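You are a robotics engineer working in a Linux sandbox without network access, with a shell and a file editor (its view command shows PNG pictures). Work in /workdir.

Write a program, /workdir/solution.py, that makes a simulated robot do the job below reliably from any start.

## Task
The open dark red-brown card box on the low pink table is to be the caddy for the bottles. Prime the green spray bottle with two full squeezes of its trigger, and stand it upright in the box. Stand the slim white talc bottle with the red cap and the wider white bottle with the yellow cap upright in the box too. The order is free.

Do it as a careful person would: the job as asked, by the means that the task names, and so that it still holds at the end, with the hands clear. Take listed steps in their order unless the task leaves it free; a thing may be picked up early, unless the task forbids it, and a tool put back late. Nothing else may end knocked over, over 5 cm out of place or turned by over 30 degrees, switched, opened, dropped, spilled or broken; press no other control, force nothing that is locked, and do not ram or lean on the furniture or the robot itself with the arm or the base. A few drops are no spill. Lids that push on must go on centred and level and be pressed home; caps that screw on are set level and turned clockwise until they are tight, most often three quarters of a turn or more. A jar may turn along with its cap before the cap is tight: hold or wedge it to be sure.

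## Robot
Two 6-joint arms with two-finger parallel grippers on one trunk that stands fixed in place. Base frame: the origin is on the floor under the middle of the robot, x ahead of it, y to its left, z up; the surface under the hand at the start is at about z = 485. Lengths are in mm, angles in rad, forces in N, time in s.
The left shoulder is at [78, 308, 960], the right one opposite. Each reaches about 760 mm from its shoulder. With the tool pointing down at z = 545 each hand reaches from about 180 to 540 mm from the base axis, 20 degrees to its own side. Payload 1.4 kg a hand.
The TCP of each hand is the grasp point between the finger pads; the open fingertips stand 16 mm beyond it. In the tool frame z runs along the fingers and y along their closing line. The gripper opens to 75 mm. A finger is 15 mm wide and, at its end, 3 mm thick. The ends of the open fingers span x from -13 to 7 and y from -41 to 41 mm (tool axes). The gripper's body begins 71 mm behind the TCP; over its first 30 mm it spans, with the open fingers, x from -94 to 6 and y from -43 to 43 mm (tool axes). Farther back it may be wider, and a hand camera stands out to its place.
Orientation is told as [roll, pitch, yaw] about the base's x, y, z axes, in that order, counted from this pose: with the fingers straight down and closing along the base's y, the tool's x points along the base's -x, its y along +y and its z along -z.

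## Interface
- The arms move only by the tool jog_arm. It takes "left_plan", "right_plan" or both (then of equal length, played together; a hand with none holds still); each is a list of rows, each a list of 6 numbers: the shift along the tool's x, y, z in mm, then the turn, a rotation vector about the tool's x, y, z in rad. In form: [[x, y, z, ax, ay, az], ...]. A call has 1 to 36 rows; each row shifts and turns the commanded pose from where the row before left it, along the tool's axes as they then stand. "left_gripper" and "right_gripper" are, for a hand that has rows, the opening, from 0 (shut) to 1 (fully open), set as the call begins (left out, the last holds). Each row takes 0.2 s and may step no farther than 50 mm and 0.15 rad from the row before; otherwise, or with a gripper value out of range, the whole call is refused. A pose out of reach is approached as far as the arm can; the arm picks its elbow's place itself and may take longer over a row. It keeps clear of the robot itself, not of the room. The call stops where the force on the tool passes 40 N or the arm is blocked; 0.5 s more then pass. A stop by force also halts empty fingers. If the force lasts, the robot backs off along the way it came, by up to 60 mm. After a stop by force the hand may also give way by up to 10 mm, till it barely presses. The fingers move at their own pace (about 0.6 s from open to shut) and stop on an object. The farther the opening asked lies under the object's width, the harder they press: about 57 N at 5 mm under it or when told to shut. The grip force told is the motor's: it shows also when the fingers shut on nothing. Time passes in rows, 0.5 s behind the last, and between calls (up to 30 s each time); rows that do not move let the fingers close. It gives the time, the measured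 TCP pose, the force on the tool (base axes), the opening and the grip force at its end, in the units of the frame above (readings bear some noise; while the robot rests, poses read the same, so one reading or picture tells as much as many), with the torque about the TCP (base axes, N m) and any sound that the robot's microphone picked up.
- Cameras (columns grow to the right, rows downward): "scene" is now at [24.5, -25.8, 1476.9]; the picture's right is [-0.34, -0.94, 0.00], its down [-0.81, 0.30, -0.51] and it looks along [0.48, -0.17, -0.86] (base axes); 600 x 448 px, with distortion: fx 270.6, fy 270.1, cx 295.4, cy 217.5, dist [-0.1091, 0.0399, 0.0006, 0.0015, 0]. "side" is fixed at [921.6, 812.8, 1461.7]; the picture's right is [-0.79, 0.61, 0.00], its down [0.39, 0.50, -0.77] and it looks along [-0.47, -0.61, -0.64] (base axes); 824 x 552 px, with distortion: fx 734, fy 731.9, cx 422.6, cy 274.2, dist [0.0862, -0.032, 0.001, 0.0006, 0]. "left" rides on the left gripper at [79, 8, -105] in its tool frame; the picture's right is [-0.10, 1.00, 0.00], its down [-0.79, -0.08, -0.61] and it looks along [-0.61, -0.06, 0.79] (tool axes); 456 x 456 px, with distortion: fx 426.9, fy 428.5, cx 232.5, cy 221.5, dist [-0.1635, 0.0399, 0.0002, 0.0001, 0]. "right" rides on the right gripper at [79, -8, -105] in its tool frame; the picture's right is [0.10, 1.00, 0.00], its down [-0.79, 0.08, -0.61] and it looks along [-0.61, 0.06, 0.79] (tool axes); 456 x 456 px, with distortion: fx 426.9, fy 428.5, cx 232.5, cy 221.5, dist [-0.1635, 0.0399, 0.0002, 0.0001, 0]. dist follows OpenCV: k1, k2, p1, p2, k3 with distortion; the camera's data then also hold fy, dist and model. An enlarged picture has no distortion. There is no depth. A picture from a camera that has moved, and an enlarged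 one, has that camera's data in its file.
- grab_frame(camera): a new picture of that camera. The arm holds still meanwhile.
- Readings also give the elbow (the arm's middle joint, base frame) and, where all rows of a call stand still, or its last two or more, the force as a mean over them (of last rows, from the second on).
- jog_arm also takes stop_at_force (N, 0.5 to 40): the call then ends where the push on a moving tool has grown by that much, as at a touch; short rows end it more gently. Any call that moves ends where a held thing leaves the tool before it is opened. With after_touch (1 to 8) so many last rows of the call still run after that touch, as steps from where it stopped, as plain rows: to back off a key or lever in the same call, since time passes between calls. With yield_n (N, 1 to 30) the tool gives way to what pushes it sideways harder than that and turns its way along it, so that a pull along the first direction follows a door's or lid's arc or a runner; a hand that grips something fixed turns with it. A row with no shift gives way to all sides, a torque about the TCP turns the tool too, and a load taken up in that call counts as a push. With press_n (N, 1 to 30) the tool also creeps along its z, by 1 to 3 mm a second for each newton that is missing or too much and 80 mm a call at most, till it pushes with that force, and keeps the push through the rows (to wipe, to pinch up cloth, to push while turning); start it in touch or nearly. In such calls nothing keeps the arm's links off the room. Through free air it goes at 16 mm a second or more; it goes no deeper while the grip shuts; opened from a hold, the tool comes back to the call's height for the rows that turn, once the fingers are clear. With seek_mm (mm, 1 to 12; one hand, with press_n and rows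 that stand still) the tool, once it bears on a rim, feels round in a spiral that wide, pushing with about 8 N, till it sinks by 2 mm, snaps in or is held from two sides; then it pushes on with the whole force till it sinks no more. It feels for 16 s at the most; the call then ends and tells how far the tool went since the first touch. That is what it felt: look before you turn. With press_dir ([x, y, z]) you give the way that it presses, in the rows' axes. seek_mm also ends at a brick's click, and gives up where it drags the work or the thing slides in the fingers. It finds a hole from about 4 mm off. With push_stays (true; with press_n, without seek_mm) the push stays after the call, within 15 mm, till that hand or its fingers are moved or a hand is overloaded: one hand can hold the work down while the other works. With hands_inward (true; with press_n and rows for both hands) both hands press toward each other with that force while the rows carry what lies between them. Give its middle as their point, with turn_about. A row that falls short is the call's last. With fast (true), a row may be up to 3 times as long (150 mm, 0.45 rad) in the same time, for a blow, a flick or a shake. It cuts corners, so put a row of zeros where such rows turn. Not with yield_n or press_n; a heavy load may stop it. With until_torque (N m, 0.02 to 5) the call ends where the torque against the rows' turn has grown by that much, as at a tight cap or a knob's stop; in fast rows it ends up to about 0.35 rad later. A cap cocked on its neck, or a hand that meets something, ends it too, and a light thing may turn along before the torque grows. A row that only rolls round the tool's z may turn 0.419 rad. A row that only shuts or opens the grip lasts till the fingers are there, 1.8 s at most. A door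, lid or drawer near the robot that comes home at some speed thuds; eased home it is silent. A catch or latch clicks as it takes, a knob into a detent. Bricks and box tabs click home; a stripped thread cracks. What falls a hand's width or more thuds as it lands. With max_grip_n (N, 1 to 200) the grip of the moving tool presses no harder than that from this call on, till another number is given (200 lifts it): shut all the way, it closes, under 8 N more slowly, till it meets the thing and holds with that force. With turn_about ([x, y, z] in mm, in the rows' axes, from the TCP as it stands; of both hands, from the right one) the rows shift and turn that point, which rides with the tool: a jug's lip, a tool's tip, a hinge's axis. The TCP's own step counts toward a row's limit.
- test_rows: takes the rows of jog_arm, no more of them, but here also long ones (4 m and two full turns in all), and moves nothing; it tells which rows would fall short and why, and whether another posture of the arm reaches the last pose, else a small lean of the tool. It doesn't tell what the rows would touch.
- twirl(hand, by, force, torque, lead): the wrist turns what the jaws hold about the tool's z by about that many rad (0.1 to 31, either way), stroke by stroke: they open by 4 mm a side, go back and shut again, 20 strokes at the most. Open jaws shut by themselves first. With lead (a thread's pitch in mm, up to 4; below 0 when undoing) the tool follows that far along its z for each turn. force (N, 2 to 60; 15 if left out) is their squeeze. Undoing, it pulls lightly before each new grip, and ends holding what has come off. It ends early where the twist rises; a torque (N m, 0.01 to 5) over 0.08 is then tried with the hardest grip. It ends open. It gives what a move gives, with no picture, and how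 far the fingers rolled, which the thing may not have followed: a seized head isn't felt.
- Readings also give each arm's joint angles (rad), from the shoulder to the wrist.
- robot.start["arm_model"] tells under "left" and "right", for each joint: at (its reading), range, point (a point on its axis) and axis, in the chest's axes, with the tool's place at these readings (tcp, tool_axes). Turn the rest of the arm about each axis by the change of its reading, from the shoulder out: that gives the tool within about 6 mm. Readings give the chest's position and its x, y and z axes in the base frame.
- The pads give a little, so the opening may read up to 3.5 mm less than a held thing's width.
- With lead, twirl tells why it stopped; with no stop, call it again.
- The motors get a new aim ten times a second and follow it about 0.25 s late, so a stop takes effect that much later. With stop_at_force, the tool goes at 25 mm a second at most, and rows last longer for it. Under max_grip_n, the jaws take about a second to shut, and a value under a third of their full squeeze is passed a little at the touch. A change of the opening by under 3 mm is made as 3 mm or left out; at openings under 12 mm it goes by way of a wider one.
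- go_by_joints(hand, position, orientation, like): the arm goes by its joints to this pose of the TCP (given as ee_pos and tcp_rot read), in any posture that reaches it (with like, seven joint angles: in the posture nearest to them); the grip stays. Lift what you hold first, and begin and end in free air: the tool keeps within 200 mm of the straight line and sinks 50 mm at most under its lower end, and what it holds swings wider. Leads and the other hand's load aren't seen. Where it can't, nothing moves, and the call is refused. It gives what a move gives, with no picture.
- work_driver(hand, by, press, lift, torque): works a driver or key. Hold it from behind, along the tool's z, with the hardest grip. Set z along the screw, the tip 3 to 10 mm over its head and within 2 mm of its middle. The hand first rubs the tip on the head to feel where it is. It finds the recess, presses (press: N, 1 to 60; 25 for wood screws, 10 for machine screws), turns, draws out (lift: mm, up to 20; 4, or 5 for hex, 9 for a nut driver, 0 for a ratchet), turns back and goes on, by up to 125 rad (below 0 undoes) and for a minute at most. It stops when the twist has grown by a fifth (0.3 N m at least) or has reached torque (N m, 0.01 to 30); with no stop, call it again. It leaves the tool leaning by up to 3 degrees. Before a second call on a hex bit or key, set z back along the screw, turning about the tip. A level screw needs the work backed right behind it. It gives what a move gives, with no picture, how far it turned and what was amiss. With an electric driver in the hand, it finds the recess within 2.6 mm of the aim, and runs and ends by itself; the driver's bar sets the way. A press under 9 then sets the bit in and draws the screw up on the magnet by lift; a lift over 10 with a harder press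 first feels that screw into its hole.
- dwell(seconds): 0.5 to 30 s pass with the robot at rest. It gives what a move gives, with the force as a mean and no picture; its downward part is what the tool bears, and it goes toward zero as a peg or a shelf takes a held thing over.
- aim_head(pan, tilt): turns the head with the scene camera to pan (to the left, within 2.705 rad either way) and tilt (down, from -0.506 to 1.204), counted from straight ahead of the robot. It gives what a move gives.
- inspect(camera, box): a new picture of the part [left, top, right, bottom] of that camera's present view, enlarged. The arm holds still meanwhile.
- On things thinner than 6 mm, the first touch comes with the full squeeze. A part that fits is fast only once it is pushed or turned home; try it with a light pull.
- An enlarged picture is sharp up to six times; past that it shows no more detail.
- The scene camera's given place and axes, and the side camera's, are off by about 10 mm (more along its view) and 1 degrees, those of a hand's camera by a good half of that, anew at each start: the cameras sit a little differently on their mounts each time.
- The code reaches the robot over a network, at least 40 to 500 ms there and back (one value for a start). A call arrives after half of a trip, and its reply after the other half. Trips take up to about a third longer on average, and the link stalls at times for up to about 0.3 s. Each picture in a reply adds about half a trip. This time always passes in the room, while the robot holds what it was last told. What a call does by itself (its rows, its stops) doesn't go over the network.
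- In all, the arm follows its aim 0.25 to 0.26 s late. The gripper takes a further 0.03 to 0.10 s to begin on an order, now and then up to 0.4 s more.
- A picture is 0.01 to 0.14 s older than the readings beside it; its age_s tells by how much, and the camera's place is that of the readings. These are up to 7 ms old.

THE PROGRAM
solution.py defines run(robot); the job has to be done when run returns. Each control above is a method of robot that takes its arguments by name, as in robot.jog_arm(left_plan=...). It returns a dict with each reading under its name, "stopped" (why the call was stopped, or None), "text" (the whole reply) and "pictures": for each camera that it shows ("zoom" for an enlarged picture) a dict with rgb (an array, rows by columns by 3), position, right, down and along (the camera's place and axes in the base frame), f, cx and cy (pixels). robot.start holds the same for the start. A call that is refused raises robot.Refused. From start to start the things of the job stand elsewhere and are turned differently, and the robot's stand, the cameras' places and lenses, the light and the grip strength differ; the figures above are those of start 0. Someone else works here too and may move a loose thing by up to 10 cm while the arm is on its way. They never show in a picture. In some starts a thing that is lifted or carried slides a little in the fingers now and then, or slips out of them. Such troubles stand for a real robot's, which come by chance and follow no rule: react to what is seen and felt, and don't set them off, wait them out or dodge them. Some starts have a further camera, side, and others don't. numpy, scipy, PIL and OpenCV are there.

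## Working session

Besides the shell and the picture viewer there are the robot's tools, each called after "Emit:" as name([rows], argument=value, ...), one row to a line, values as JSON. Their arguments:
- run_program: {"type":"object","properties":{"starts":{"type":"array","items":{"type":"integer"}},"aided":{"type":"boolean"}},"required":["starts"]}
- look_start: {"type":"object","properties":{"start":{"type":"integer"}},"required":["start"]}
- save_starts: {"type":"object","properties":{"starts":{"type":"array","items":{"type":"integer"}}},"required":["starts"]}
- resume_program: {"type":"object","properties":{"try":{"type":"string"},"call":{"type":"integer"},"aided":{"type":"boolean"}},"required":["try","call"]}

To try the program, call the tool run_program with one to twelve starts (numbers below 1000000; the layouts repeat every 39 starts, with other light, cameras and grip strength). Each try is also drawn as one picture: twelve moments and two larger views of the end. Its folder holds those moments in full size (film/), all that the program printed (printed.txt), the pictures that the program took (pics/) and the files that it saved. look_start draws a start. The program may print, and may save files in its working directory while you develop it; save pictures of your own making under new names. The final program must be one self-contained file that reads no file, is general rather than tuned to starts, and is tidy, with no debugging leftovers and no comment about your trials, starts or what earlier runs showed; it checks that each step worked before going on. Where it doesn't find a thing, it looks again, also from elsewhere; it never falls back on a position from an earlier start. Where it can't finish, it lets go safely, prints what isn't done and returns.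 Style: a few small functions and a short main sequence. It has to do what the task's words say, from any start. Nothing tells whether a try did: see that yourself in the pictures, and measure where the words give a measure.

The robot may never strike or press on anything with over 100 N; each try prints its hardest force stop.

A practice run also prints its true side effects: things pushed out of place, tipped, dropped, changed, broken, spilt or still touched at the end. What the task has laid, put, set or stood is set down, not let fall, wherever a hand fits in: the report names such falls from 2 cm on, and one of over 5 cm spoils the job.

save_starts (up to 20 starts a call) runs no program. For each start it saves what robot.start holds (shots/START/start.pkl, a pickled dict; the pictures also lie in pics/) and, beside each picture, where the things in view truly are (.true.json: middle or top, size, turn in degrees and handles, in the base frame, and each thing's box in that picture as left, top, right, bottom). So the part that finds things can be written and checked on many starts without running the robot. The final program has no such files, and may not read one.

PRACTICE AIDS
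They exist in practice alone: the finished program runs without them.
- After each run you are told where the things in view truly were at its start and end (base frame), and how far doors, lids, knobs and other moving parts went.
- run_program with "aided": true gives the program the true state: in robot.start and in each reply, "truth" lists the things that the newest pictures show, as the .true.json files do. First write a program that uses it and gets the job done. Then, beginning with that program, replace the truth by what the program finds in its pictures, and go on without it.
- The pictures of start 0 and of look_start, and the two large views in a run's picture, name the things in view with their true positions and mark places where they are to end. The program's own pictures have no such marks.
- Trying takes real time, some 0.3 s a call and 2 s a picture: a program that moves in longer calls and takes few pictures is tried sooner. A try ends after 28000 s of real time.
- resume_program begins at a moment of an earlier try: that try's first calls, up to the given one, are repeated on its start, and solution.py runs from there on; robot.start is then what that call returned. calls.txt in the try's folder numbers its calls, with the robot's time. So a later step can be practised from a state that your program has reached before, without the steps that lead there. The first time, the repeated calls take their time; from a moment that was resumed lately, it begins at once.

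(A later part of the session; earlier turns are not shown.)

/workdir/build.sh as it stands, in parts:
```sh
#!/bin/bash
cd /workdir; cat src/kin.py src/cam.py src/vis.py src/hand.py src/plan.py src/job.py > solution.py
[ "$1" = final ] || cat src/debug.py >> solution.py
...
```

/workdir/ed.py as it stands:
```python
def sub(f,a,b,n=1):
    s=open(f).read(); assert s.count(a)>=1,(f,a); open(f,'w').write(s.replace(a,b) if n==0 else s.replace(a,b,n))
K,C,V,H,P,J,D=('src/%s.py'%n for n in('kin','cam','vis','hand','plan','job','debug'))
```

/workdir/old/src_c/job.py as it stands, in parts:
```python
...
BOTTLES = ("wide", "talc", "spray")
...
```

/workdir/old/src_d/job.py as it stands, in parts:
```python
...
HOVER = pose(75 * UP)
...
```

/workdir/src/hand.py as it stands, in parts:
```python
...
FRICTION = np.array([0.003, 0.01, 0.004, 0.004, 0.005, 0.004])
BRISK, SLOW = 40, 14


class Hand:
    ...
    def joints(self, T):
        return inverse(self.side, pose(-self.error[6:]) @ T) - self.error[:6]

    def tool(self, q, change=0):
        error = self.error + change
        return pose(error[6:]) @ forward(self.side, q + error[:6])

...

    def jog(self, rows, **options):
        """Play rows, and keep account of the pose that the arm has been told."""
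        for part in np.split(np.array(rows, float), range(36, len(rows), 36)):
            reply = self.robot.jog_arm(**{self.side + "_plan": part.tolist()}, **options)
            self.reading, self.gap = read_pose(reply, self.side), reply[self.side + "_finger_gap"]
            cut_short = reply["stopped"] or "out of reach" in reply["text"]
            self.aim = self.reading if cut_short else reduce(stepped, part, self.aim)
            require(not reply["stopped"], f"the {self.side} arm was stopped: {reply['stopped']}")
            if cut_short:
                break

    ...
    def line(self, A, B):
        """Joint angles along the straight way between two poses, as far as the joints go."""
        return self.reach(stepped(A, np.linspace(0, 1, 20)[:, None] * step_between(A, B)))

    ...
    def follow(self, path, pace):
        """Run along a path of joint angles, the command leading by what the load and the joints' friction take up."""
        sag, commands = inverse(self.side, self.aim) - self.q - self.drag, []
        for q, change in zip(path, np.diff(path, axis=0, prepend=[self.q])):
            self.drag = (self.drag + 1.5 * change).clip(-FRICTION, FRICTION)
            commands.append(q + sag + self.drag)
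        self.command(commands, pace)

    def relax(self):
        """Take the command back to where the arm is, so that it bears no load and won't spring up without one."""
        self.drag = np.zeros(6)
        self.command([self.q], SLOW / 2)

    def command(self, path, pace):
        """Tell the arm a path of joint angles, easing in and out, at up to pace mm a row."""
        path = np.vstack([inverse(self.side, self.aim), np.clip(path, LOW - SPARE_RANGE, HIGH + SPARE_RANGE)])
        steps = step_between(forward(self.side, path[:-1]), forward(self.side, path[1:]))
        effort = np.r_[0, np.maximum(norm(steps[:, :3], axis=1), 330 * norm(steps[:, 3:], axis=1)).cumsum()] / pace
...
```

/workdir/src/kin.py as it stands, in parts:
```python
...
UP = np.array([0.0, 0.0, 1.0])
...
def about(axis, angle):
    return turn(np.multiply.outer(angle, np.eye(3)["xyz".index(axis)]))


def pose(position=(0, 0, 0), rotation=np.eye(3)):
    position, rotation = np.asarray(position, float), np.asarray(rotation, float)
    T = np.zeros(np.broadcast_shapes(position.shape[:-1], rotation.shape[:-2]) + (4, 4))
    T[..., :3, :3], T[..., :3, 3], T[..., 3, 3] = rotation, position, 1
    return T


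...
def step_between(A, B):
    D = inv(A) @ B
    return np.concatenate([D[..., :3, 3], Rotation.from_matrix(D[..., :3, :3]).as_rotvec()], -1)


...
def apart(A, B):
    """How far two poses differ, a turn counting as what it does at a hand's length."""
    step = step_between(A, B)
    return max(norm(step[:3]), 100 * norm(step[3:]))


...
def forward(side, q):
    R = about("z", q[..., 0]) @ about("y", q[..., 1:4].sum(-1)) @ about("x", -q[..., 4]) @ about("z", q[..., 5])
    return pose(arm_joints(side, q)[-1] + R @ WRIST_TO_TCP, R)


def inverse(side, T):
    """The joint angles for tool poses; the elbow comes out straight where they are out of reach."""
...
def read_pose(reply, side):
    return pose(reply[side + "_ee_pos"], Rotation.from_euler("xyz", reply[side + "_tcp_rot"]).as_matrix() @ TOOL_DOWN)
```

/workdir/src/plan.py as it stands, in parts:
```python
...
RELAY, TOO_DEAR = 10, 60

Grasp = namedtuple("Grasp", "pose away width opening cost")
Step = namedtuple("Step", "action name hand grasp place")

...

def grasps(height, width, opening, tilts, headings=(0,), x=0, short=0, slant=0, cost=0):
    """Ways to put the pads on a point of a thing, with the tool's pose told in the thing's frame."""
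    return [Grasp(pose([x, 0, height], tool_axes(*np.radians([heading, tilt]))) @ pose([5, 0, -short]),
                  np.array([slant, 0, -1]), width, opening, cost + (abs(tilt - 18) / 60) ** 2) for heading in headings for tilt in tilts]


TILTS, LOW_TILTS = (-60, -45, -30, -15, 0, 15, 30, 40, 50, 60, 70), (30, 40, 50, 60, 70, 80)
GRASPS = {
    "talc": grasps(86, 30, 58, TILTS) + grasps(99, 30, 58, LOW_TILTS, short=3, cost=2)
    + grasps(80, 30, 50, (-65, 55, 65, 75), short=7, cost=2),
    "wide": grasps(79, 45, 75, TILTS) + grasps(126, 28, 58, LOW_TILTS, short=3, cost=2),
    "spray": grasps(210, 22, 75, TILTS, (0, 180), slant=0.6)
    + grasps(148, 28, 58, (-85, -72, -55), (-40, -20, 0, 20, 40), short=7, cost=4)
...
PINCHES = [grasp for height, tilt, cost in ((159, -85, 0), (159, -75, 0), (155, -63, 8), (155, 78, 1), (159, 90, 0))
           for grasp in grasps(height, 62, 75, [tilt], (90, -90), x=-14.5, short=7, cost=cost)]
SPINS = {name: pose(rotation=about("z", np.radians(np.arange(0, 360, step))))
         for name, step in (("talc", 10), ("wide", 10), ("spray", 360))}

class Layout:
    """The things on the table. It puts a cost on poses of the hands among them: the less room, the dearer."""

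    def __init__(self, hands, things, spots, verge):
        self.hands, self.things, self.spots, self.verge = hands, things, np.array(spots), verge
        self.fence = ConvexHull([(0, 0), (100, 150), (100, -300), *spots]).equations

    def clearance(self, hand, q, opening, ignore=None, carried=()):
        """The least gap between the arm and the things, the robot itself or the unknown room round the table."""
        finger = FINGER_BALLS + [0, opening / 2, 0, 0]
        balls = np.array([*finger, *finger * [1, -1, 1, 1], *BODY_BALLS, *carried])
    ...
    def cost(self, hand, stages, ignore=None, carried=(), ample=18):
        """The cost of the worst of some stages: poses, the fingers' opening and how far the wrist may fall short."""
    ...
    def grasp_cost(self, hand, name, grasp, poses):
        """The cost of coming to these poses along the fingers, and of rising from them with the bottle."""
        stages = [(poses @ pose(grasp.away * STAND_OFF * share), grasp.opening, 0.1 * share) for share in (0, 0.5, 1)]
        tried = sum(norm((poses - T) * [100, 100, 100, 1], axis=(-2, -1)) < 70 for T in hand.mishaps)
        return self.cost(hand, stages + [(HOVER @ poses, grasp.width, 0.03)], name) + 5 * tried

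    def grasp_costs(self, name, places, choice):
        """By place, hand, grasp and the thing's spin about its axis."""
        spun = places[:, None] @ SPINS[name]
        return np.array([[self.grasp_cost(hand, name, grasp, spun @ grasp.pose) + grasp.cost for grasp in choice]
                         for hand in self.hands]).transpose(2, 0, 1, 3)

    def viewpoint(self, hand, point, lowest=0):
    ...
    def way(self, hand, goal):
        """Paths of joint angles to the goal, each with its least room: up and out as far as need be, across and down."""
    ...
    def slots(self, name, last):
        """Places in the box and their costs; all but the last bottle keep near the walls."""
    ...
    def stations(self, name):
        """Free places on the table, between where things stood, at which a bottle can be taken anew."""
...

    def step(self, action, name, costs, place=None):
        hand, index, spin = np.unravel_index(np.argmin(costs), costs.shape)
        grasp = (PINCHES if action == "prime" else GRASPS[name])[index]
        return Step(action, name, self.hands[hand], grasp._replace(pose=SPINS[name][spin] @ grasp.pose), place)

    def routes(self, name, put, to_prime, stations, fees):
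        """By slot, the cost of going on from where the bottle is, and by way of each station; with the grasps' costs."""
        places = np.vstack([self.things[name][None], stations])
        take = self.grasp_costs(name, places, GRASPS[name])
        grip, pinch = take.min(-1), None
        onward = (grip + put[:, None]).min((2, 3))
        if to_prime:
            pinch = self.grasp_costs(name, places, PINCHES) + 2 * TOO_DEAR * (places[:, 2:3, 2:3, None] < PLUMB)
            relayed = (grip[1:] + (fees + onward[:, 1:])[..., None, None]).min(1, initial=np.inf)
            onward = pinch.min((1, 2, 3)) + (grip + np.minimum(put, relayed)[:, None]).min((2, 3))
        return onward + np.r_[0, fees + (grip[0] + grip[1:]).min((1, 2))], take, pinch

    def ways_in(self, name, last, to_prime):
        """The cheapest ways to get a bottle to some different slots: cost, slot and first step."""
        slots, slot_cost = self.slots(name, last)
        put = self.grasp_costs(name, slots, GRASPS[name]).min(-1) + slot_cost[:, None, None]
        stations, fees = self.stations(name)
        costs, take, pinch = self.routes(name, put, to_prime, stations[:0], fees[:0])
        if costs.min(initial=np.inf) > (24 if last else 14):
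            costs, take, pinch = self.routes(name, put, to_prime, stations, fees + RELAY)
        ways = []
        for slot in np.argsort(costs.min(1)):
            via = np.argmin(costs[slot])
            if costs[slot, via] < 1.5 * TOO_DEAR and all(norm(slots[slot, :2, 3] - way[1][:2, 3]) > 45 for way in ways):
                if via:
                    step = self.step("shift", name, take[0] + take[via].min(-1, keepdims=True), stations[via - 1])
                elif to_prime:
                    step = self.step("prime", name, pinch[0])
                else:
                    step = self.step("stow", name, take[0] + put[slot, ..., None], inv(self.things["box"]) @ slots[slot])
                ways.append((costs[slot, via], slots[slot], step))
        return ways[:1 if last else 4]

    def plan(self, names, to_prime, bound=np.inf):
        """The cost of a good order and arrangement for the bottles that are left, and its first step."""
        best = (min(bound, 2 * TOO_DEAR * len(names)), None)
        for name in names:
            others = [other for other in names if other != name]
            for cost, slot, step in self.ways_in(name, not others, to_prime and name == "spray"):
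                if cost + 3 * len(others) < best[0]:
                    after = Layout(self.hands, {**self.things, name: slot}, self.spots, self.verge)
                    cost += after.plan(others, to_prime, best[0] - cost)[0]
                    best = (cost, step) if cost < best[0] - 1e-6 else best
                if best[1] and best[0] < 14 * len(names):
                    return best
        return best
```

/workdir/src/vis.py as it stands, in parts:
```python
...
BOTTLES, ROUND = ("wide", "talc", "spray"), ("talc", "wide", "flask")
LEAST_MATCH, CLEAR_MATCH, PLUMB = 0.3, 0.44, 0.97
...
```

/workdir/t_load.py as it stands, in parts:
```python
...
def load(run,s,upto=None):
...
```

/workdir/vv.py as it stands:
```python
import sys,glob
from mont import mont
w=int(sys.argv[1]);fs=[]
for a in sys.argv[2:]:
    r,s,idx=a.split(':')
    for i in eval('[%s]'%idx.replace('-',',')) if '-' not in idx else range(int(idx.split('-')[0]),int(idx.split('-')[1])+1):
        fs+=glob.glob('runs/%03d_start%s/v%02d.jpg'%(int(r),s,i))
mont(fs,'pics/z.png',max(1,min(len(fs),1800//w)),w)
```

```bash
cd /workdir; for s in 10 28; do echo == $s; grep -v "sight\|map\| way\|^.\{12\}at" runs/016_start$s/log.txt | cut -c1-190; done; for s in 37 31 17; do echo == $s; grep -B2 "STOPPED\|doesn't get" runs/016_start$s/log.txt | grep -v "was stopped\|^--" | cut -c1-170; done
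```

```text
== 10
  15    32 STEP 1s stow wide l t30 h8 z77
  32    60  grip 44.5 49.1 trig -0.0
  34    63 TROUBLE there is no room to put the wide bottle down
  36    65  grip 44.5 48.5 trig -0.0
  38    67  hold 10 wide q 0.44 m 0.2 [1.9 0.2 0.6] [-0.1 -1.3  0.2] gap 44.5
  52    81  lower l t30 h38 z76 68/-1 57/3 47/2 37/3 27/2 18/2 14/2 10/2 5/2 2/4 0/3 -0/5 -> 0 xy [ 2.8 -2.3] gap 44.5
  69   108 pin 14 wide (array([440.,  99.]), 'err [-28.6  -7.3]')
  69   108 STEP 1s stow wide l t40 h34 z76
  86   137  grip 44.5 49.2 trig -0.0
  92   146  hold 21 wide q 0.45 m 0.7 [ 4.2  0.2 -2.1] [ 0.2 -0.2 -0.7] gap 44.1
 108   161  lower l t40 h2 z78 69/1 59/4 47/3 40/4 29/4 20/-2 16/0 12/6 8/1 3/2 2/4 2/6 -> 3 xy [ 2.2 -2.6] gap 44.1
 121   181 STEP 1s stow talc l t40 h24 z83
 136   204  grip 28.9 49.8 trig -0.0
 142   215  hold 31 talc q 0.51 m 4.1 [-10.2   0.1  -9.9] [-0.1  0.8  0.2] gap 29.2
 159   231  lower l t39 h-7 z102 79/2 67/1 53/3 46/4 35/5 26/5 16/3 10/4 8/4 5/3 2/-2 -2/6 -3/9 -3/4 -> -2 xy [ 2.7 -1.7] gap 29.2
 171   250 STEP 1s prime spray l t78 h33 z152
 192   278  grip 45.2 28.5 trig 20.0
 206   294  grip 46.0 30.0 trig 20.0
 217   318 STEP 1s stow spray l t67 h23 z148
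 232   339  grip 31.6 49.9 trig -0.0
 240   353  hold 51 spray q 0.53 m 0.7 [-1.9  0.1  3.9] [-0.2 -1.9 -0.3] gap 31.6
 242   358 STOPPED stopped in row 1 (left hand): the arm was blocked; the commanded pose is now the measured  [('left', [607.7, -19.2, 807.9], 31.6), ('right', [362.4, -407.9, 919.0], 74.9)]
 242   358 TROUBLE the left arm was stopped: stopped in row 1 (left hand): the arm was blocked; the commanded pose is now the measured one
 244   360  grip 31.6 50.3 trig -0.0
 247   362  hold 54 spray q 0.55 m 0.1 [-0.9 -0.2  0.7] [-0.1 -0.1  0.1] gap 31.6
 267   387  lower l t69 h56 z147 72/0 60/-0 50/-0 41/-2 31/1 21/-2 18/1 12/-2 8/-2 5/-2 2/-4 1/0 1/-1 -> 2 xy [ 24.8 -14.7] gap 30.8
 273   394 TROUBLE the spray bottle doesn't stand where it was put
 304   447 pin 59 spray (array([459.,  96.]), 'err [-24.1 -10.4] yaw 0')
 304   447 STEP 1s stow spray l t67 h56 z148
 333   493  grip 31.2 49.7 trig -0.0
 344   514  hold 66 spray q 0.65 m 1.5 [-3.5 -0.4  0.9] [ 0.1 -5.3  0.5] gap 30.0
 351   526  hold 68 spray q 0.68 m 0.6 [-1.2 -0.7  1.4] [ 0.2 -0.8  1. ] gap 28.5
 356   537 STOPPED stopped in row 11 (left hand): the held thing left the tool; the commanded pose is now the [('left', [653.6, -46.2, 749.4], 0.0), ('right', [363.4, -412.0, 919.2], 74.9)] 
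 356   537 TROUBLE the left arm was stopped: stopped in row 11 (left hand): the held thing left the tool; the commanded pose is now the measured one
 358   538  grip 0.0 25.7 trig -0.0
 375   575 pin 73 spray (array([538.,   8.]), 'err [-26.2 -23.2] yaw 0 LEAN 79')
 375   575 STEP 11s None
 376   592 END
== 28
  19    43 pin 2 flask False
  26    50 pin 4 flask (array([ 234., -203.]), 'err [3.9 2.7]')
  26    50 STEP 4s stow wide l t40 h-19 z76
  43    83  grip 44.0 59.9 trig -0.0
  49    93  hold 11 wide q 0.45 m 0.5 [3.3 0.4 0.5] [-0.3 -1.9  0.4] gap 44.0
  65   111  lower l t42 h2 z77 72/3 62/1 49/4 41/3 31/6 19/2 17/0 13/5 8/6 5/2 4/3 3/4 -> 4 xy [ 2.9 -1. ] gap 44.0
  77   132 STEP 1s stow talc l t60 h-43 z82
  93   159  grip 28.8 60.7 trig -0.0
  98   171  hold 21 talc q 0.48 m 1.4 [ 2.9 -0.4 -5.8] [-0.1 -4.7  0.4] gap 28.8
 104   179  hold 23 talc q 0.51 m 0.2 [-0.1  0.6 -0.2] [ 0.1 -0.4 -0.5] gap 28.8
 120   199  lower l t65 h28 z86 63/6 55/-1 44/5 35/4 24/4 17/7 9/0 8/9 4/6 2/0 1/8 2/3 -> 2 xy [ 2.9 -1.7] gap 28.8
 133   225 STEP 1s prime spray l t78 h58 z152
 150   252  grip 44.9 28.8 trig 20.0
 166   274  grip 51.5 28.4 trig 20.0
 177   298 STEP 1s stow spray l t67 h51 z148
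 194   324  grip 31.2 59.8 trig -0.0
 201   339  hold 43 spray q 0.19 m 5.5 [-8.3  2.7  1.2] [ 0.2 -3.8  0.1] gap 31.9
 207   351  hold 45 spray q 0.23 m 6.2 [-8.5  3.2  5.2] [ 0.2  1.  -1.6] gap 30.8
 208   354 STOPPED stopped in row 6 (left hand): the held thing left the tool; the commanded pose is now the  [('left', [417.5, -52.6, 808.2], 0.0), ('right', [329.3, -415.3, 930.2], 75.0)] 
 208   354 TROUBLE the left arm was stopped: stopped in row 6 (left hand): the held thing left the tool; the commanded pose is now the measured one
 210   356  grip 0.0 45.8 trig -0.0
 228   399 pin 50 spray (array([417.,   3.]), 'err [14.4  6.9] yaw 1 LEAN 79')
 228   399 STEP 6s stow wide l t70 h-16 z122
 247   441  grip 25.5 59.4 trig -0.0
 253   451  hold 57 wide q 0.46 m 1.2 [ 0.5 -0.2  2.5] [ 0.  -3.5  1.2] gap 25.5
 258   459  hold 59 wide q 0.51 m 0.0 [ 0.1 -0.   0. ] [ 0.1 -0.8  0.2] gap 25.5
 273   478  lower l t74 h-13 z124 64/2 55/6 46/3 37/0 23/4 17/-2 14/-1 6/7 7/3 7/-1 -> 7 xy [ 2.3 -0.2] gap 25.5
 289   512 STEP 10s None
 293   533 END
== 37
 297   546  at [-1.9  0.   0.4]
 300   549  grip 23.8 59.6 trig -0.0
 302   555 STOPPED stopped in row 8 (right hand): the arm was blocked; the commanded pose is now the measured [('left', [341.0, 442.3, 933.6], 74.5), ('right', [510.6, 13
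== 31
 140   331  at [ 1.4 -0.  -0.1]
 143   334  grip 31.9 56.1 trig -0.0
 146   342 STOPPED stopped in row 2 (left hand): the arm was blocked; the commanded pose is now the measured  [('left', [600.8, 117.0, 680.5], 31.9), ('right', [342.0, -4
== 17
 176   286  at [1.1 1.1 0.1]
 179   288  grip 27.6 54.0 trig -0.0
 181   294 STOPPED stopped in row 9 (right hand): the arm was blocked; the commanded pose is now the measured [('left', [320.3, 415.9, 919.2], 75.0), ('right', [600.8, 44
 209   324  sight 44 r spray  q 0.51 m 5.2 s 1.7 [ 6.  -4.2  2.2] [-1.1  0.3 10.8] E [ 0.1  0.1  0.6  0.7 -2.5 -1.1] [ 4.5 12.5 -1.2] err [5.6 6.3] yaw -4
 213   332   way r None r t-0 h24 z435 [ 330. -420.] room [16, 20, 95] lean 0 0.1s
 217   344 TROUBLE the right hand doesn't get where it should
 219   346   way r None r t20 h-20 z249 [506.  11.] room [72, 72, 62] lean 0 0.1s
 220   352 TROUBLE the right hand doesn't get where it should
 245   396  at [-0.8  0.8  1.6]
 248   398  grip 30.9 53.8 trig -0.0
 250   404 STOPPED stopped in row 9 (right hand): the arm was blocked; the commanded pose is now the measured [('left', [320.2, 415.9, 919.0], 75.0), ('right', [559.3, 8.
 301   479  at [-0.5 -0.2 -0.3]
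 304   482  grip 27.3 53.6 trig -0.0
 307   488 STOPPED stopped in row 2 (right hand): the arm was blocked; the commanded pose is now the measured [('left', [320.2, 415.9, 919.0], 75.0), ('right', [535.6, -2
```

```bash
cd /workdir; cat > t_x.py <<'EOF'
exec(open('src/kin.py').read())
import re,glob
np.set_printoptions(suppress=True,linewidth=200,precision=1)
for f in sorted(glob.glob('runs/01[46]_*/lead.txt')):
    stops=[int(l.split()[0]) for l in open(f.replace('lead','log')) if 'STOPPED' in l and 'blocked' in l]
    R=[]
    for l in open(f):
        q=np.array(eval(re.search(r'q (\[.*?\])',l)[1]));d=np.array(eval(re.search(r'lead (\[.*?\])',l)[1]))/1000
        s=step_between(forward('left',q),forward('left',q+d));R.append((int(l.split()[0]),norm(s[:3]),norm(s[3:]),d*1000))
    top=sorted(R,key=lambda r:-r[1])[:3]
    print(f[5:17],'top',[(c,round(p),round(r,3)) for c,p,r,_ in top],'before stops',[(s,[(c,round(p),round(r,3)) for c,p,r,_ in R if s-2<=c<s]) for s in stops])
EOF
python t_x.py | sed 's/np.float64//g'; awk '$1>=210 && $1<=222' runs/016_start17/lead.txt; grep STOPPED runs/016_start37/log.txt | cut -c100-; awk '$1>=296 && $1<=312' runs/016_start37/lead.txt
```

```text
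014_start12/ top [(161, 61, (0.176)), (160, 60, (0.173)), (162, 59, (0.173))] before stops []
014_start20/ top [(156, 25, (0.088)), (303, 24, (0.07)), (157, 23, (0.082))] before stops []
014_start22/ top [(312, 70, (0.177)), (311, 68, (0.163)), (307, 56, (0.145))] before stops []
014_start37/ top [(100, 25, (0.052)), (95, 22, (0.054)), (94, 21, (0.054))] before stops []
014_start4/l top [(217, 21, (0.029)), (219, 20, (0.067)), (218, 20, (0.021))] before stops []
014_start9/l top [(161, 27, (0.066)), (258, 26, (0.045)), (256, 26, (0.038))] before stops []
016_start10/ top [(241, 76, (0.185)), (235, 72, (0.197)), (234, 71, (0.193))] before stops [(242, [(241, 76, (0.185))])]
016_start12/ top [(136, 62, (0.179)), (231, 52, (0.123)), (141, 50, (0.157))] before stops []
016_start17/ top [(368, 73, (0.188)), (363, 72, (0.193)), (367, 72, (0.18))] before stops [(181, [(180, 70, (0.16))]), (250, [(249, 25, (0.03))]), (307, [(305, 49, (0.128)), (306, 67, (0.189))])]
016_start28/ top [(203, 85, (0.206)), (202, 80, (0.193)), (200, 64, (0.183))] before stops []
016_start31/ top [(145, 76, (0.202)), (264, 67, (0.17)), (263, 65, (0.162))] before stops [(146, [(144, 59, (0.147)), (145, 76, (0.202))])]
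016_start37/ top [(301, 64, (0.153)), (362, 59, (0.152)), (363, 58, (0.159))] before stops [(302, [(301, 64, (0.153))])]
211 r 14 q [0.81, 1.08, 2.31, -1.45, -0.44, 0.2] lead [16, -89, 51, 166, -9, 50] miss [13.2 -5.6  1.1]
212 r 14 q [0.82, 1.02, 2.33, -1.44, -0.45, 0.21] lead [13, -86, 38, 197, -3, 55] miss [-3.  -0.9 -2.3]
214 r 21 q [0.83, 0.62, 2.52, -1.21, -0.46, 0.21] lead [1, -88, -34, 266, 9, 52] miss [ 11.1  -6.  -14.6]
215 r 14 q [0.81, 0.58, 2.46, -1.12, -0.44, 0.21] lead [-3, -58, -57, 248, 14, 43] miss [-3.6 -1.5 -4. ]
217 r 21 q [-0.49, 0.16, 1.86, 1.18, 0.16, -0.44] lead [77, 50, -174, 177, -98, 93] miss [44.8 15.4 -7. ]
220 r 40 q [0.69, 0.89, 1.03, 0.8, -0.19, 0.43] lead [0, 198, -287, 224, 13, 11] miss [ -1.8  25.8 -37.1]
221 r 40 q [-0.47, 0.4, 1.62, 1.16, 0.17, -0.45] lead [61, 43, -158, 177, -98, 70] miss [-14.3  -9.8  13. ]
222 r 14 q [-0.42, 0.25, 1.75, 1.1, 0.05, -0.39] lead [80, 63, -170, 179, -116, 82] miss [ 1.6 -2.5 -2.4]
e measured [('left', [341.0, 442.3, 933.6], 74.5), ('right', [510.6, 139.1, 723.4], 23.8)] []
296 r 14 q [0.83, 1.39, 1.26, -0.74, -0.25, 0.13] lead [-4, 10, -4, 10, 6, -1] miss [-2.6  0.1  0.6]
297 r 14 q [0.83, 1.39, 1.26, -0.74, -0.25, 0.13] lead [-4, 10, 3, 13, 8, 4] miss [-1.9  0.   0.4]
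301 r 14 q [0.83, 1.22, 1.4, -0.55, -0.24, 0.14] lead [-2, -60, -13, -79, -2, 2] miss [61.8 -6.9 -7.4]
305 r 14 q [0.83, 1.11, 1.48, -0.48, -0.24, 0.14] lead [1, -21, -26, 37, -3, -2] miss [21.4 -1.4  0.7]
306 r 14 q [0.83, 1.08, 1.47, -0.45, -0.24, 0.14] lead [0, -17, -60, 37, -4, -5] miss [ 9.9 -1.2 -3. ]
307 r 14 q [0.83, 1.08, 1.43, -0.44, -0.25, 0.14] lead [-1, -8, -48, 26, -2, -6] miss [-5.5  0.7  0.1]
309 r 40 q [0.78, 1.09, 1.46, -0.46, -0.67, 0.4] lead [-1, 13, -33, 13, -29, -2] miss [-4.8  6.  -0.3]
310 r 14 q [0.78, 1.09, 1.46, -0.46, -0.7, 0.4] lead [1, 14, -30, 10, -28, -10] miss [-0.7  0.2  0.1]
311 r 14 q [0.78, 1.13, 1.45, -0.47, -0.7, 0.4] lead [0, 7, -34, -3, -22, -14] miss [ 5.1 -1.6  0.1]
312 r 14 q [0.78, 1.16, 1.44, -0.51, -0.7, 0.39] lead [0, 7, -29, -2, -18, -10] miss [-2.7  0.8  0.9]
```

```bash
cd /workdir; p(){ echo "$1"; awk -v a=$2 -v b=$3 '$1>=a && $1<=b' runs/$1/lead.txt | cut -c1-110; }; p 016_start10 233 242; p 016_start28 195 207; p 016_start31 144 146; p 016_start17 180 181;  p 016_start17 360 370; p 014_start22 305 314; p 016_start37 360 365
```

```text
016_start10
233 l 14 q [-0.34, 1.19, 1.77, -0.84, 0.41, -0.14] lead [-1, -53, -14, -72, 14, 8] miss [45.  12.5 -5.2]
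234 l 14 q [-0.34, 1.14, 1.77, -0.88, 0.41, -0.14] lead [-7, -52, -35, -106, 25, 3] miss [11.   3.2 -3.3]
235 l 14 q [-0.34, 1.14, 1.76, -0.9, 0.43, -0.15] lead [-4, -50, -35, -113, 17, 3] miss [-0.  -0.5 -0.8]
236 l 40 q [-0.34, 0.78, 1.84, -0.64, 0.43, -0.15] lead [-5, -51, -18, -94, 16, 2] miss [-6.4 -1.2  1.7]
237 l 14 q [-0.34, 0.77, 1.85, -0.63, 0.43, -0.15] lead [-5, -49, -23, -92, 18, 1] miss [ 1.2  0.2 -0.8]
238 l 40 q [-0.46, 0.99, 1.42, -0.44, -0.27, 0.18] lead [-6, -20, -49, -88, -11, 7] miss [ 2.5  2.8 -2.7]
239 l 21 q [-0.47, 1.31, 1.29, -0.63, -0.29, 0.18] lead [-3, -23, -38, -113, -19, 5] miss [ 0.9 -0.5  1.1]
241 l 21 q [-0.47, 0.99, 1.39, -0.4, -0.29, 0.18] lead [-4, -60, -36, -86, -19, 5] miss [6.9 1.7 2.9]
016_start28
195 l 14 q [-0.4, 1.2, 1.59, -0.26, 0.99, -0.84] lead [-1, -50, -6, -36, 50, 1] miss [32.4 14.   2.2]
196 l 14 q [-0.41, 1.17, 1.58, -0.29, 1.03, -0.82] lead [-3, -55, -19, -42, 74, 1] miss [ 6.3  0.6 -0.7]
197 l 40 q [-0.4, 0.77, 1.64, 0.06, 1.03, -0.82] lead [-6, -51, -27, -37, 74, -2] miss [0.7 3.1 0.4]
198 l 40 q [-0.47, 1.04, 1.24, -0.22, 0.26, -0.14] lead [-2, -27, -33, -109, 6, 12] miss [14.8  7.3 -4.8]
199 l 14 q [-0.47, 1.04, 1.23, -0.27, 0.2, -0.12] lead [3, -26, -30, -131, 8, 8] miss [ 2.9  0.9 -1. ]
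200 l 21 q [-0.47, 1.41, 1.11, -0.53, 0.21, -0.12] lead [1, -26, -31, -126, 7, 1] miss [-1.   1.3  0.3]
202 l 21 q [-0.46, 1.09, 1.23, -0.33, 0.2, -0.12] lead [-1, -68, -20, -105, 10, 1] miss [9.9 0.8 3.8]
203 l 14 q [-0.47, 1.07, 1.23, -0.31, 0.21, -0.13] lead [-4, -74, -20, -112, 14, 3] miss [4.9 0.  0.5]
204 l 40 q [-0.83, 0.57, 1.75, 0.13, 0.36, -0.51] lead [-5, -51, -10, -55, 30, -3] miss [-22.6 -11.7  -6.3]
205 l 14 q [-0.83, 0.58, 1.76, 0.18, 0.37, -0.52] lead [-4, -19, -16, -49, 31, 1] miss [-3.2 -1.  -3.3]
206 l 35 q [-0.92, 1.01, 1.9, -0.36, 0.42, -0.59] lead [-1, -15, -18, -56, 29, 2] miss [-3.8 -3.6 -0.9]
016_start31
144 l 14 q [-0.39, 1.22, 1.69, -0.83, 0.26, -0.15] lead [2, -60, -7, -80, 1, 1] miss [44.2  7.4 -6.4]
145 l 14 q [-0.39, 1.17, 1.69, -0.87, 0.25, -0.14] lead [3, -58, -25, -119, 4, 0] miss [ 9.6  1.  -3.3]
016_start17
180 r 14 q [0.52, 1.44, 1.16, -0.48, 0.21, -0.03] lead [4, -53, -30, -78, 6, 4] miss [67.3  8.1 -7.7]
016_start17
360 r 14 q [0.28, 1.34, 1.05, 0.29, 1.13, -1.03] lead [-1, -24, -68, 3, 75, -10] miss [ 5.4  1.7 -0.6]
361 r 40 q [0.28, 0.99, 1.0, 0.69, 1.13, -1.02] lead [-1, -19, -77, 15, 73, -16] miss [-0.7  1.3 -0.2]
362 r 40 q [0.36, 0.99, 1.18, -0.09, -0.25, 0.19] lead [4, -38, -39, -101, -16, -1] miss [23.8  5.5 -1.5]
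363 r 14 q [0.37, 0.97, 1.2, -0.19, -0.33, 0.2] lead [3, -43, -36, -114, -15, -2] miss [5.  0.2 0.3]
364 r 25 q [0.37, 1.35, 1.16, -0.54, -0.33, 0.21] lead [-1, -1, -66, -110, -7, -3] miss [-5.9  0.  -3.4]
365 r 14 q [0.37, 1.37, 1.14, -0.54, -0.32, 0.2] lead [-4, 0, -68, -98, -4, -4] miss [-0.8  0.8 -0. ]
367 r 26 q [0.37, 1.31, 1.17, -0.51, -0.32, 0.2] lead [-6, -41, -42, -98, -1, -5] miss [5.5 2.3 2.6]
368 r 14 q [0.36, 1.29, 1.19, -0.5, -0.32, 0.21] lead [-7, -38, -45, -107, -1, -7] miss [ 1.2 -0.5 -0.7]
369 r 29 q [0.9, 0.99, 1.37, 0.31, -0.58, 1.05] lead [0, -33, -25, -30, -20, 7] miss [-15.5  22.1  -3.2]
370 r 14 q [0.9, 0.99, 1.38, 0.39, -0.6, 1.08] lead [-4, -21, -18, -33, -18, -5] miss [-2.6  4.  -3.3]
014_start22
305 r 40 q [0.84, 0.67, 1.4, 0.69, -0.98, 1.19] lead [0, -52, -17, -36, -69, -7] miss [ 1.6 -0.5  2.6]
306 r 40 q [0.52, 1.2, 0.5, 0.54, -0.7, 0.5] lead [-2, -47, -15, -77, -22, -11] miss [  0.4 -10.1  -3.3]
307 r 14 q [0.52, 1.22, 0.48, 0.51, -0.65, 0.49] lead [-3, -59, 0, -88, -20, -7] miss [3.4 0.1 1.2]
308 r 21 q [0.52, 1.32, 0.79, 0.1, -0.65, 0.49] lead [-4, -33, -8, -105, -20, -3] miss [-9.7  0.5 -6.1]
309 r 14 q [0.52, 1.35, 0.79, 0.07, -0.65, 0.49] lead [-5, -29, -17, -91, -20, -1] miss [-1.1  0.9 -0.4]
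311 r 21 q [0.52, 1.23, 0.66, 0.34, -0.65, 0.49] lead [-3, -68, -20, -73, -22, 1] miss [19.8 -1.7 12.1]
312 r 14 q [0.52, 1.21, 0.62, 0.39, -0.65, 0.5] lead [-2, -86, 17, -107, -25, -2] miss [ 2.  -0.8  1. ]
313 r 40 q [0.88, 0.65, 1.34, 0.67, -0.42, 0.84] lead [3, -56, 0, -29, 1, 8] miss [-20.3   6.4  -5.5]
314 r 14 q [0.88, 0.65, 1.34, 0.74, -0.4, 0.85] lead [2, -28, -14, -18, 6, 2] miss [-5.4  0.6 -7.9]
016_start37
361 r 14 q [0.76, 1.11, 1.44, -0.23, -0.6, 0.46] lead [-5, -32, -27, -48, -16, -18] miss [ 44.8 -14.8   3.5]
362 r 14 q [0.76, 1.06, 1.45, -0.27, -0.62, 0.46] lead [-2, -32, -50, -74, -33, -14] miss [10.3 -4.9 -1.2]
363 r 14 q [0.76, 1.06, 1.43, -0.29, -0.62, 0.46] lead [-1, -28, -52, -78, -35, -5] miss [-0.3 -0.5 -0.7]
364 r 39 q [0.76, 0.82, 1.36, 0.02, -0.63, 0.46] lead [-1, -33, -51, -63, -30, -9] miss [0.  0.2 1.3]
365 r 40 q [0.47, 1.14, 0.7, 0.53, -0.8, 0.72] lead [1, 21, -92, -44, -49, -14] miss [-5.5 -0.9 -2.9]
```

```bash
cd /workdir; cat src/kin.py > solution.py; cat >> solution.py <<'EOF'
np.set_printoptions(suppress=True,linewidth=200,precision=0)
def run(robot):
    s='right';T=read_pose(robot.start,s);q=inverse(s,T);S={'aim':forward(s,q+np.array([4,-53,-30,-78,6,4])/1000)}
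    def go(tag,dz,dq=np.zeros(6)):
        rows=[];A=S['aim']
        for d in dz:
            B=pose(d*UP)@forward(s,inverse(s,A)+dq/len(dz));rows.append(step_between(A,B).tolist());A=B
        r=robot.jog_arm(right_plan=rows);T=read_pose(r,s);d=step_between(T,A)
        print(tag,'t',r['t'],'z %.0f'%T[2,3],'lead %.0f %.3f'%(norm(d[:3]),norm(d[3:])),1000*(inverse(s,A)-inverse(s,T)),r['stopped'] and r['stopped'][:60],r['right_wrist_force']);S['aim']=A
        return r['stopped']
    if go('lift',[4,8,12,14,14,14,14,10,6,-12,-12]): return
    for i in range(3):
        if go('far',[3,3,3,3,3,-8,-8],np.array([0,.04,-.08,.04,0,0])): return
    for i in range(12):
        if go('up',[3]): return
EOF
```

```text
(no output)
```

Emit:
resume_program(try="016_start17", call=180)

```text
start 17: the program ran to its end; ended at 310 s after 16 calls; force stops 0; side effects: spray is still touched; picture: runs/017_start17/film.png
truly, at the start (base frame, mm): water spray bottle trigger middle [624.0, 86.0, 665.0], turned to -0.0 degrees (shut 0.0, open 20.0); water spray bottle middle [634.0, 57.0, 597.0], turned -70.0 degrees; gift case top [680.0, -151.0, 489.0], turned -43.0 degrees; talc bottle middle [438.0, -49.0, 538.0], turned 55.0 degrees; micellar water bottle middle [400.0, 18.0, 551.0], turned -42.0 degrees; white silk posy middle [419.0, -279.0, 597.0], turned 45.0 degrees; lid middle [400.0, 18.0, 612.0], turned -42.0 degrees; flask cap middle [231.0, -231.0, 703.0], turned 45.0 degrees; talc bottle cap middle [438.0, -49.0, 585.0], turned 55.0 degrees; small vase middle [424.0, -282.0, 533.0], turned 45.0 degrees; vacuum flask middle [231.0, -231.0, 596.0], turned 45.0 degrees; bubble tissue box middle [265.0, -452.0, 533.0], turned 42.0 degrees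; keepsake box middle [680.0, -151.0, 510.0], turned -43.0 degrees
truly, at the end (base frame, mm): water spray bottle trigger middle [629.0, 108.0, 768.0], turned to -0.0 degrees (shut 0.0, open 20.0); water spray bottle middle [629.0, 71.0, 703.0], turned -65.0 degrees; gift case top [680.0, -151.0, 489.0], turned -43.0 degrees; talc bottle middle [611.0, -146.0, 542.0], turned 20.0 degrees; micellar water bottle middle [690.0, -205.0, 555.0], turned -121.0 degrees; talc bottle cap middle [611.0, -146.0, 589.0], turned 20.0 degrees; lid middle [690.0, -205.0, 616.0], turned -121.0 degrees; keepsake box middle [680.0, -151.0, 510.0], turned -43.0 degrees; white silk posy middle [419.0, -279.0, 597.0], turned 45.0 degrees; soft handbag middle [941.0, 332.0, 823.0]; pink shoulder strap middle [997.0, 273.0, 782.0]
truly, parts that move: water spray bottle trigger turns from 0 (shut) to 20 (open) degrees: -0 at the start, -0 to 20 on the way, -0 at the end; desk lamp switch slides from 0 (shut) to 2 (open) mm: -0 at the start, -0 to -0 on the way, -0 at the end
lift t 293.6 z 749 lead 47 0.138 [  5.  -8. -43. -87.   7.   4.] None [-3.1, -1.0, -1.5]
far t 295.7 z 736 lead 59 0.156 [  4. -16. -59. -82.   6.   4.] None [-9.4, -5.7, -1.2]
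far t 297.8 z 736 lead 56 0.149 [  5. -18. -50. -82.   5.   5.] None [-9.2, -5.0, 0.4]
far t 299.8 z 731 lead 59 0.156 [  3. -16. -57. -84.   5.   5.] None [-3.3, -2.8, -4.0]
up t 300.6 z 731 lead 61 0.156 [  3. -24. -53. -80.   5.   4.] None [-4.3, -3.6, -3.8]
up t 301.5 z 733 lead 62 0.155 [  4. -31. -43. -82.   4.   5.] None [-2.3, -2.0, -4.9]
up t 302.3 z 733 lead 64 0.155 [  4. -37. -42. -77.   5.   5.] None [-0.5, -0.2, -6.8]
up t 303.1 z 733 lead 67 0.156 [  3. -44. -39. -73.   5.   4.] None [3.3, 2.3, -7.3]
up t 304.0 z 733 lead 70 0.156 [  3. -51. -38. -68.   5.   4.] None [6.8, 3.9, -8.9]
up t 304.8 z 734 lead 72 0.160 [  3. -55. -38. -68.   7.   4.] None [7.3, 3.9, -9.4]
up t 305.6 z 736 lead 73 0.163 [  3. -55. -38. -71.   8.   3.] None [6.5, 4.0, -9.1]
up t 306.5 z 740 lead 72 0.162 [  4. -56. -36. -71.   6.   4.] None [11.4, 5.9, -10.7]
up t 307.3 z 742 lead 73 0.163 [  4. -57. -36. -70.   7.   4.] None [4.3, 1.6, -9.7]
up t 308.2 z 745 lead 73 0.162 [  3. -58. -35. -70.   8.   4.] None [5.5, 3.3, -8.8]
up t 309.0 z 746 lead 75 0.167 [  4. -61. -32. -76.   5.   4.] None [6.7, 3.9, -8.1]
up t 309.8 z 751 lead 73 0.163 [  3. -59. -32. -74.   5.   5.] None [-0.6, -0.3, -6.2]
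```

```bash
cd /workdir; python - <<'EOF'
s=open('solution.py').read()
s=s[:s.index("    if go('lift'")]+'''    if go('lift',[4,8,12,14,14,14,14,14,14,14,14,14,14,10,6,-12,-12]): return
    if go('far',[0]*6,np.array([0,.25,-.5,.25,0,0])): return
    def jrows(tag,dqs):
        rows=[];A=S['aim']
        for d in dqs:
            B=forward(s,inverse(s,A)+np.array(d)/1000);rows.append(step_between(A,B).tolist());A=B
        r=robot.jog_arm(right_plan=rows);T=read_pose(r,s);d=step_between(T,A)
        print(tag,len(rows),'t',r['t'],'z %.0f'%T[2,3],'lead %.0f %.3f'%(norm(d[:3]),norm(d[3:])),1000*(inverse(s,A)-inverse(s,T)),r['stopped'] and r['stopped'][:60]);S['aim']=A
        return r['stopped']
    up=[0,-2,-2,-4,0,0];back=[0,10,5,8,0,0]
    if jrows('slow up, back',[up]*25+[back]*2): return
    if jrows('slow up, still, back',[up]*16+[[0]*6]*4+[back]*2): return
    for i in range(14):
        if jrows('up',[up]*2): return
'''
open('solution.py','w').write(s)
EOF
```

```text
(no output)
```

Emit:
resume_program(try="016_start17", call=180)

```text
start 17: the program ran to its end; ended at 309 s after 5 calls; force stops 0; side effects: spray is still touched; spray does not stay where it was left; picture: runs/018_start17/film.png
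truly, at the start (base frame, mm): water spray bottle trigger middle [624.0, 86.0, 665.0], turned to -0.0 degrees (shut 0.0, open 20.0); water spray bottle middle [634.0, 57.0, 597.0], turned -70.0 degrees; gift case top [680.0, -151.0, 489.0], turned -43.0 degrees; talc bottle middle [438.0, -49.0, 538.0], turned 55.0 degrees; micellar water bottle middle [400.0, 18.0, 551.0], turned -42.0 degrees; white silk posy middle [419.0, -279.0, 597.0], turned 45.0 degrees; lid middle [400.0, 18.0, 612.0], turned -42.0 degrees; flask cap middle [231.0, -231.0, 703.0], turned 45.0 degrees; talc bottle cap middle [438.0, -49.0, 585.0], turned 55.0 degrees; small vase middle [424.0, -282.0, 533.0], turned 45.0 degrees; vacuum flask middle [231.0, -231.0, 596.0], turned 45.0 degrees; bubble tissue box middle [265.0, -452.0, 533.0], turned 42.0 degrees; keepsake box middle [680.0, -151.0, 510.0], turned -43.0 degrees
truly, at the end (base frame, mm): water spray bottle trigger middle [661.0, 126.0, 856.0], turned to -0.0 degrees (shut 0.0, open 20.0); water spray bottle middle [663.0, 91.0, 791.0], turned -65.0 degrees; gift case top [680.0, -151.0, 489.0], turned -43.0 degrees; talc bottle middle [611.0, -146.0, 542.0], turned 20.0 degrees; micellar water bottle middle [690.0, -205.0, 555.0], turned -121.0 degrees; talc bottle cap middle [611.0, -146.0, 589.0], turned 20.0 degrees; lid middle [690.0, -205.0, 616.0], turned -121.0 degrees; soft handbag middle [941.0, 332.0, 823.0]; pink shoulder strap middle [997.0, 273.0, 782.0]; keepsake box middle [680.0, -151.0, 510.0], turned -43.0 degrees; desk lamp middle [1103.0, 112.0, 988.0], turned -175.0 degrees
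truly, parts that move: water spray bottle trigger turns from 0 (shut) to 20 (open) degrees: -0 at the start, -0 to -0 on the way, -0 at the end
lift t 294.9 z 826 lead 52 0.148 [  5. -20. -37. -92.   5.   5.] None [0.3, 0.7, -3.9]
far t 296.7 z 821 lead 58 0.144 [  5.  -9. -79. -57.   5.   4.] None [-13.7, -8.1, -3.5]
slow up, back 27 t 302.7 z 858 lead 76 0.184 [  6. -43. -50. -91.   5.   1.] None
slow up, still, back 22 t 307.7 z 882 lead 80 0.199 [   4.  -49.  -42. -108.    6.   -2.] None
up 2 t 309.4 z 837 lead 135 0.359 [   6.  -79.  -59. -220.    9.   -2.] stopped in row 2 (right hand): the arm was blocked; the comm
```

```bash
cd /workdir; python - <<'EOF'
from ed import *
sub(H,'BRISK, SLOW = 40, 14\n','GIVE_UNDER_SPRAY = np.array([0, 0.07, 0.11, 0.53, 0.55, 0]) / 1000  # rad for each mm of lever\nBRISK, SLOW = 40, 14\n')
sub(H,'''    def jog(self, rows, **options):''','''    def levers(self, q):
        """By how many mm each joint lifts the hand for a rad."""
        return np.stack([(self.tool(q + change) - self.tool(q))[..., 2, 3] / 1e-4 for change in 1e-4 * np.eye(6)], -1)

    def borne(self):
        """The joint angles that the arm has to be told to stay where it is with its load."""
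        return self.q + self.drag + (self.load == "spray") * GIVE_UNDER_SPRAY * self.levers(self.q)

    def jog(self, rows, **options):''')
sub(H,'self.aim = self.reading if cut_short else reduce(stepped, part, self.aim)','self.aim = forward(self.side, self.borne()) if cut_short or not self.load else reduce(stepped, part, self.aim)')
sub(H,'''            commands.append(q + sag + self.drag)
        self.command(commands, pace)
''','''            commands.append(q + sag + self.drag)
        if apart(self.tool(commands[-1]), self.tool(path[-1])) > 62:
            # An arm that ends far behind its command counts as blocked, so friction is left to hold it up.
            self.drag = -FRICTION * np.tanh(sag / 0.02)
            commands.append(path[-1] + sag + self.drag)
        self.command(commands, pace)

    def take_up(self, name, hold):
        """Begin to bear a bottle that the fingers have shut on."""
        self.load, self.hold = name, hold
        self.command([self.q + 0.8 * (self.borne() - self.q)], SLOW)
''')
sub(P,'Grasp = namedtuple("Grasp", "pose away width opening cost")\nStep = namedtuple("Step", "action name hand grasp place")',
 'Grasp = namedtuple("Grasp", "pose away width opening cost askew")\nStep = namedtuple("Step", "action name hand grasp spin place")')
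sub(P,'short=0, slant=0, cost=0):','short=0, slant=0, cost=0, askew=0):')
sub(P,'''np.array([slant, 0, -1]), width, opening, cost + (abs(tilt - 18) / 60) ** 2) for heading in headings for tilt in tilts]''','''np.array([slant, 0, -1]), width, opening, cost + (abs(tilt - 18) / 60) ** 2, askew)
            for heading in headings for tilt in tilts]''')
s=open(P).read();a=s.index('    "spray": grasps(210');b=s.index('}\nPINCHES')
s=s[:a]+'''    "spray": grasps(210, 22, 75, TILTS, (0, 180), slant=0.6, askew=12)
    + grasps(148, 28, 48, (-85, -72, -55), (-90, -60, -30, 0, 30, 60, 90), short=3, cost=15, askew=1e4)
    + grasps(150, 28, 48, (67, 78, 90), (90, 108, 180, 252, 270), short=3, cost=15, askew=1e4),
'''+s[b:]
a=s.index('SPINS = {');b=s.index('\n\nclass Layout')
s=s[:a]+'''# Turns about its axis by which a bottle may be put or taken; shutting on the spray's flat head turns it into line.
SPINS = {name: np.radians(np.arange(0, 360, 10 if name in ROUND else 360)) for name in BOTTLES}
TAKING_SPINS = SPINS | {"spray": np.radians([0, -15, 15, -30, 30])}


def spun(places, spins):
    return places[..., None, :, :] @ pose(rotation=about("z", spins))
'''+s[b:]
open(P,'w').write(s)
sub(P,'''        tried = sum(norm((poses - T) * [100, 100, 100, 1], axis=(-2, -1)) < 70 for T in hand.mishaps)
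        return self.cost(hand, stages + [(HOVER @ poses, grasp.width, 0.03)], name) + 5 * tried

    def grasp_costs(self, name, places, choice):
        """By place, hand, grasp and the thing's spin about its axis."""
        spun = places[:, None] @ SPINS[name]
        return np.array([[self.grasp_cost(hand, name, grasp, spun @ grasp.pose) + grasp.cost for grasp in choice]
                         for hand in self.hands]).transpose(2, 0, 1, 3)
''','''        cost = self.cost(hand, stages + [(HOVER @ poses, grasp.width, 0.03)], name)
        if name == "spray" and grasp.width < 40 and (able := cost < TOO_DEAR).any():
            cost[able] += (hand.levers(hand.joints(poses[able])) ** 2 @ GIVE_UNDER_SPRAY / 58) ** 8
        return cost + 5 * sum(norm((poses - T) * [100, 100, 100, 1], axis=(-2, -1)) < 70 for T in hand.mishaps)

    def grasp_costs(self, name, places, choice, spins):
        """By place, hand, grasp and spin."""
        places = spun(places, spins)
        return np.array([[self.grasp_cost(hand, name, grasp, places @ grasp.pose) + grasp.cost + grasp.askew * spins ** 2
                          for grasp in choice] for hand in self.hands]).transpose(2, 0, 1, 3)
''')
s=open(P).read();a=s.index('    def step(');b=s.index('    def plan(')
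s=s[:a]+'''    def step(self, action, name, costs, place=None):
        hand, grasp, spin = np.unravel_index(np.argmin(costs), costs.shape)
        choice = PINCHES if action == "prime" else GRASPS[name]
        return Step(action, name, self.hands[hand], choice[grasp], pose(rotation=about("z", TAKING_SPINS[name][spin])), place)

    def routes(self, name, take, put, to_prime, stations, fees):
        """By slot, the costs of going on from where the bottle is and by way of each station; also those of the grips."""
        places = np.vstack([self.things[name][None], stations])
        grip = np.vstack([take.min(-1)[None], self.grasp_costs(name, stations, GRASPS[name], SPINS[name]).min(-1)])
        onward, pinch = (grip + put[:, None]).min((2, 3)), None
        if to_prime:
            pinch = self.grasp_costs(name, places, PINCHES, SPINS[name]) + 2 * TOO_DEAR * (places[:, 2:3, 2:3, None] < PLUMB)
            relayed = (grip[1:] + (fees + onward[:, 1:])[..., None, None]).min(1, initial=np.inf)
            onward = pinch.min((1, 2, 3)) + (grip + np.minimum(put, relayed)[:, None]).min((2, 3))
        return onward + np.r_[0, fees + (grip[0] + grip[1:]).min((1, 2))], grip, pinch

    def ways_in(self, name, last, to_prime):
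        """The cheapest ways to get a bottle to some different slots: cost, slot and first step."""
        (slots, slot_cost), (stations, fees) = self.slots(name, last), self.stations(name)
        take = self.grasp_costs(name, self.things[name][None], GRASPS[name], TAKING_SPINS[name])[0]
        put = self.grasp_costs(name, slots, GRASPS[name], SPINS[name]).min(-1) + slot_cost[:, None, None]
        costs, grip, pinch = self.routes(name, take, put, to_prime, stations[:0], fees[:0])
        if costs.min(initial=np.inf) > (24 if last else 14):
            costs, grip, pinch = self.routes(name, take, put, to_prime, stations, fees + RELAY)
        ways = []
        for slot in np.argsort(costs.min(1)):
            via = np.argmin(costs[slot])
            if costs[slot, via] < 1.5 * TOO_DEAR and all(norm(slots[slot, :2, 3] - way[1][:2, 3]) > 45 for way in ways):
                if via:
                    step = self.step("shift", name, take + grip[via, ..., None], stations[via - 1])
                elif to_prime:
                    step = self.step("prime", name, pinch[0])
                else:
                    step = self.step("stow", name, take + put[slot, ..., None], inv(self.things["box"]) @ slots[slot])
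                ways.append((costs[slot, via], slots[slot], step))
        return ways[:1 if last else 4]

'''+s[b:]
open(P,'w').write(s)
EOF
sed -n '/def approach/,/def let_go/p' src/job.py | head -5; grep -B8 "no room" runs/016_start10/log.txt | cut -c1-200; python vv.py 450 16:28:41-45 16:10:49-52 16:10:64-68
```

```text
    def approach(self, hand, name, grasp):
        """Come to within sight and a straight way of the grasp."""
        require(self.finds(hand, name), f"the {TITLES[name]} isn't where it was")
        poses = (self.things[name] @ grasp.pose)[None]
        require(self.layout.grasp_cost(hand, name, grasp, poses)[0] < 2 * TOO_DEAR, f"the {TITLES[name]} is out of reach that way")
  15    32   way r None r t-0 h24 z435 [ 330. -420.] room [43, 81, 81] lean 0 0.1s
  17    40   way l None l t-10 h-0 z242 [402. 103.] room [102, 70, 90] lean 0 0.1s
  20    46  sight 4 l wide  q 0.63 m 8.8 s 0.6 [  4.1 -10.2  -9.4] [ 0.1  0.7 -0.1] E [-0.4  0.2  0.3  1.6  0.5 -1.9] [ -5.6 -10.8   2.2] err [-19.6 -15.3]
  20    46   way l None l t30 h9 z163 [363. 115.] room [96, 55, 43] lean 0 0.1s
  23    51  sight 5 l wide  q 0.76 m 0.7 s 1.2 [ 2.9 -1.7  2.4] [ 0.8 -0.1 -0.1] E [-0.5  0.2  0.3  1.8  0.2 -2.2] [-6.9 -8.6  0.5] err [-19.3 -15.6]
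  27    55  sight 6 l wide  q 0.62 m 10.6 s 1.1 [ 5.8 -2.6 -3.2] [ 1.9  3.5 -0. ] E [-0.5  0.   0.3  0.6  0.4 -2.4] [-16.1  -3.8  -0.3] err [-17.  -16.7]
  29    58  at [ 0.3 -0.7  0.5]
  32    60  grip 44.5 49.1 trig -0.0
  34    63 TROUBLE there is no room to put the wide bottle down
```

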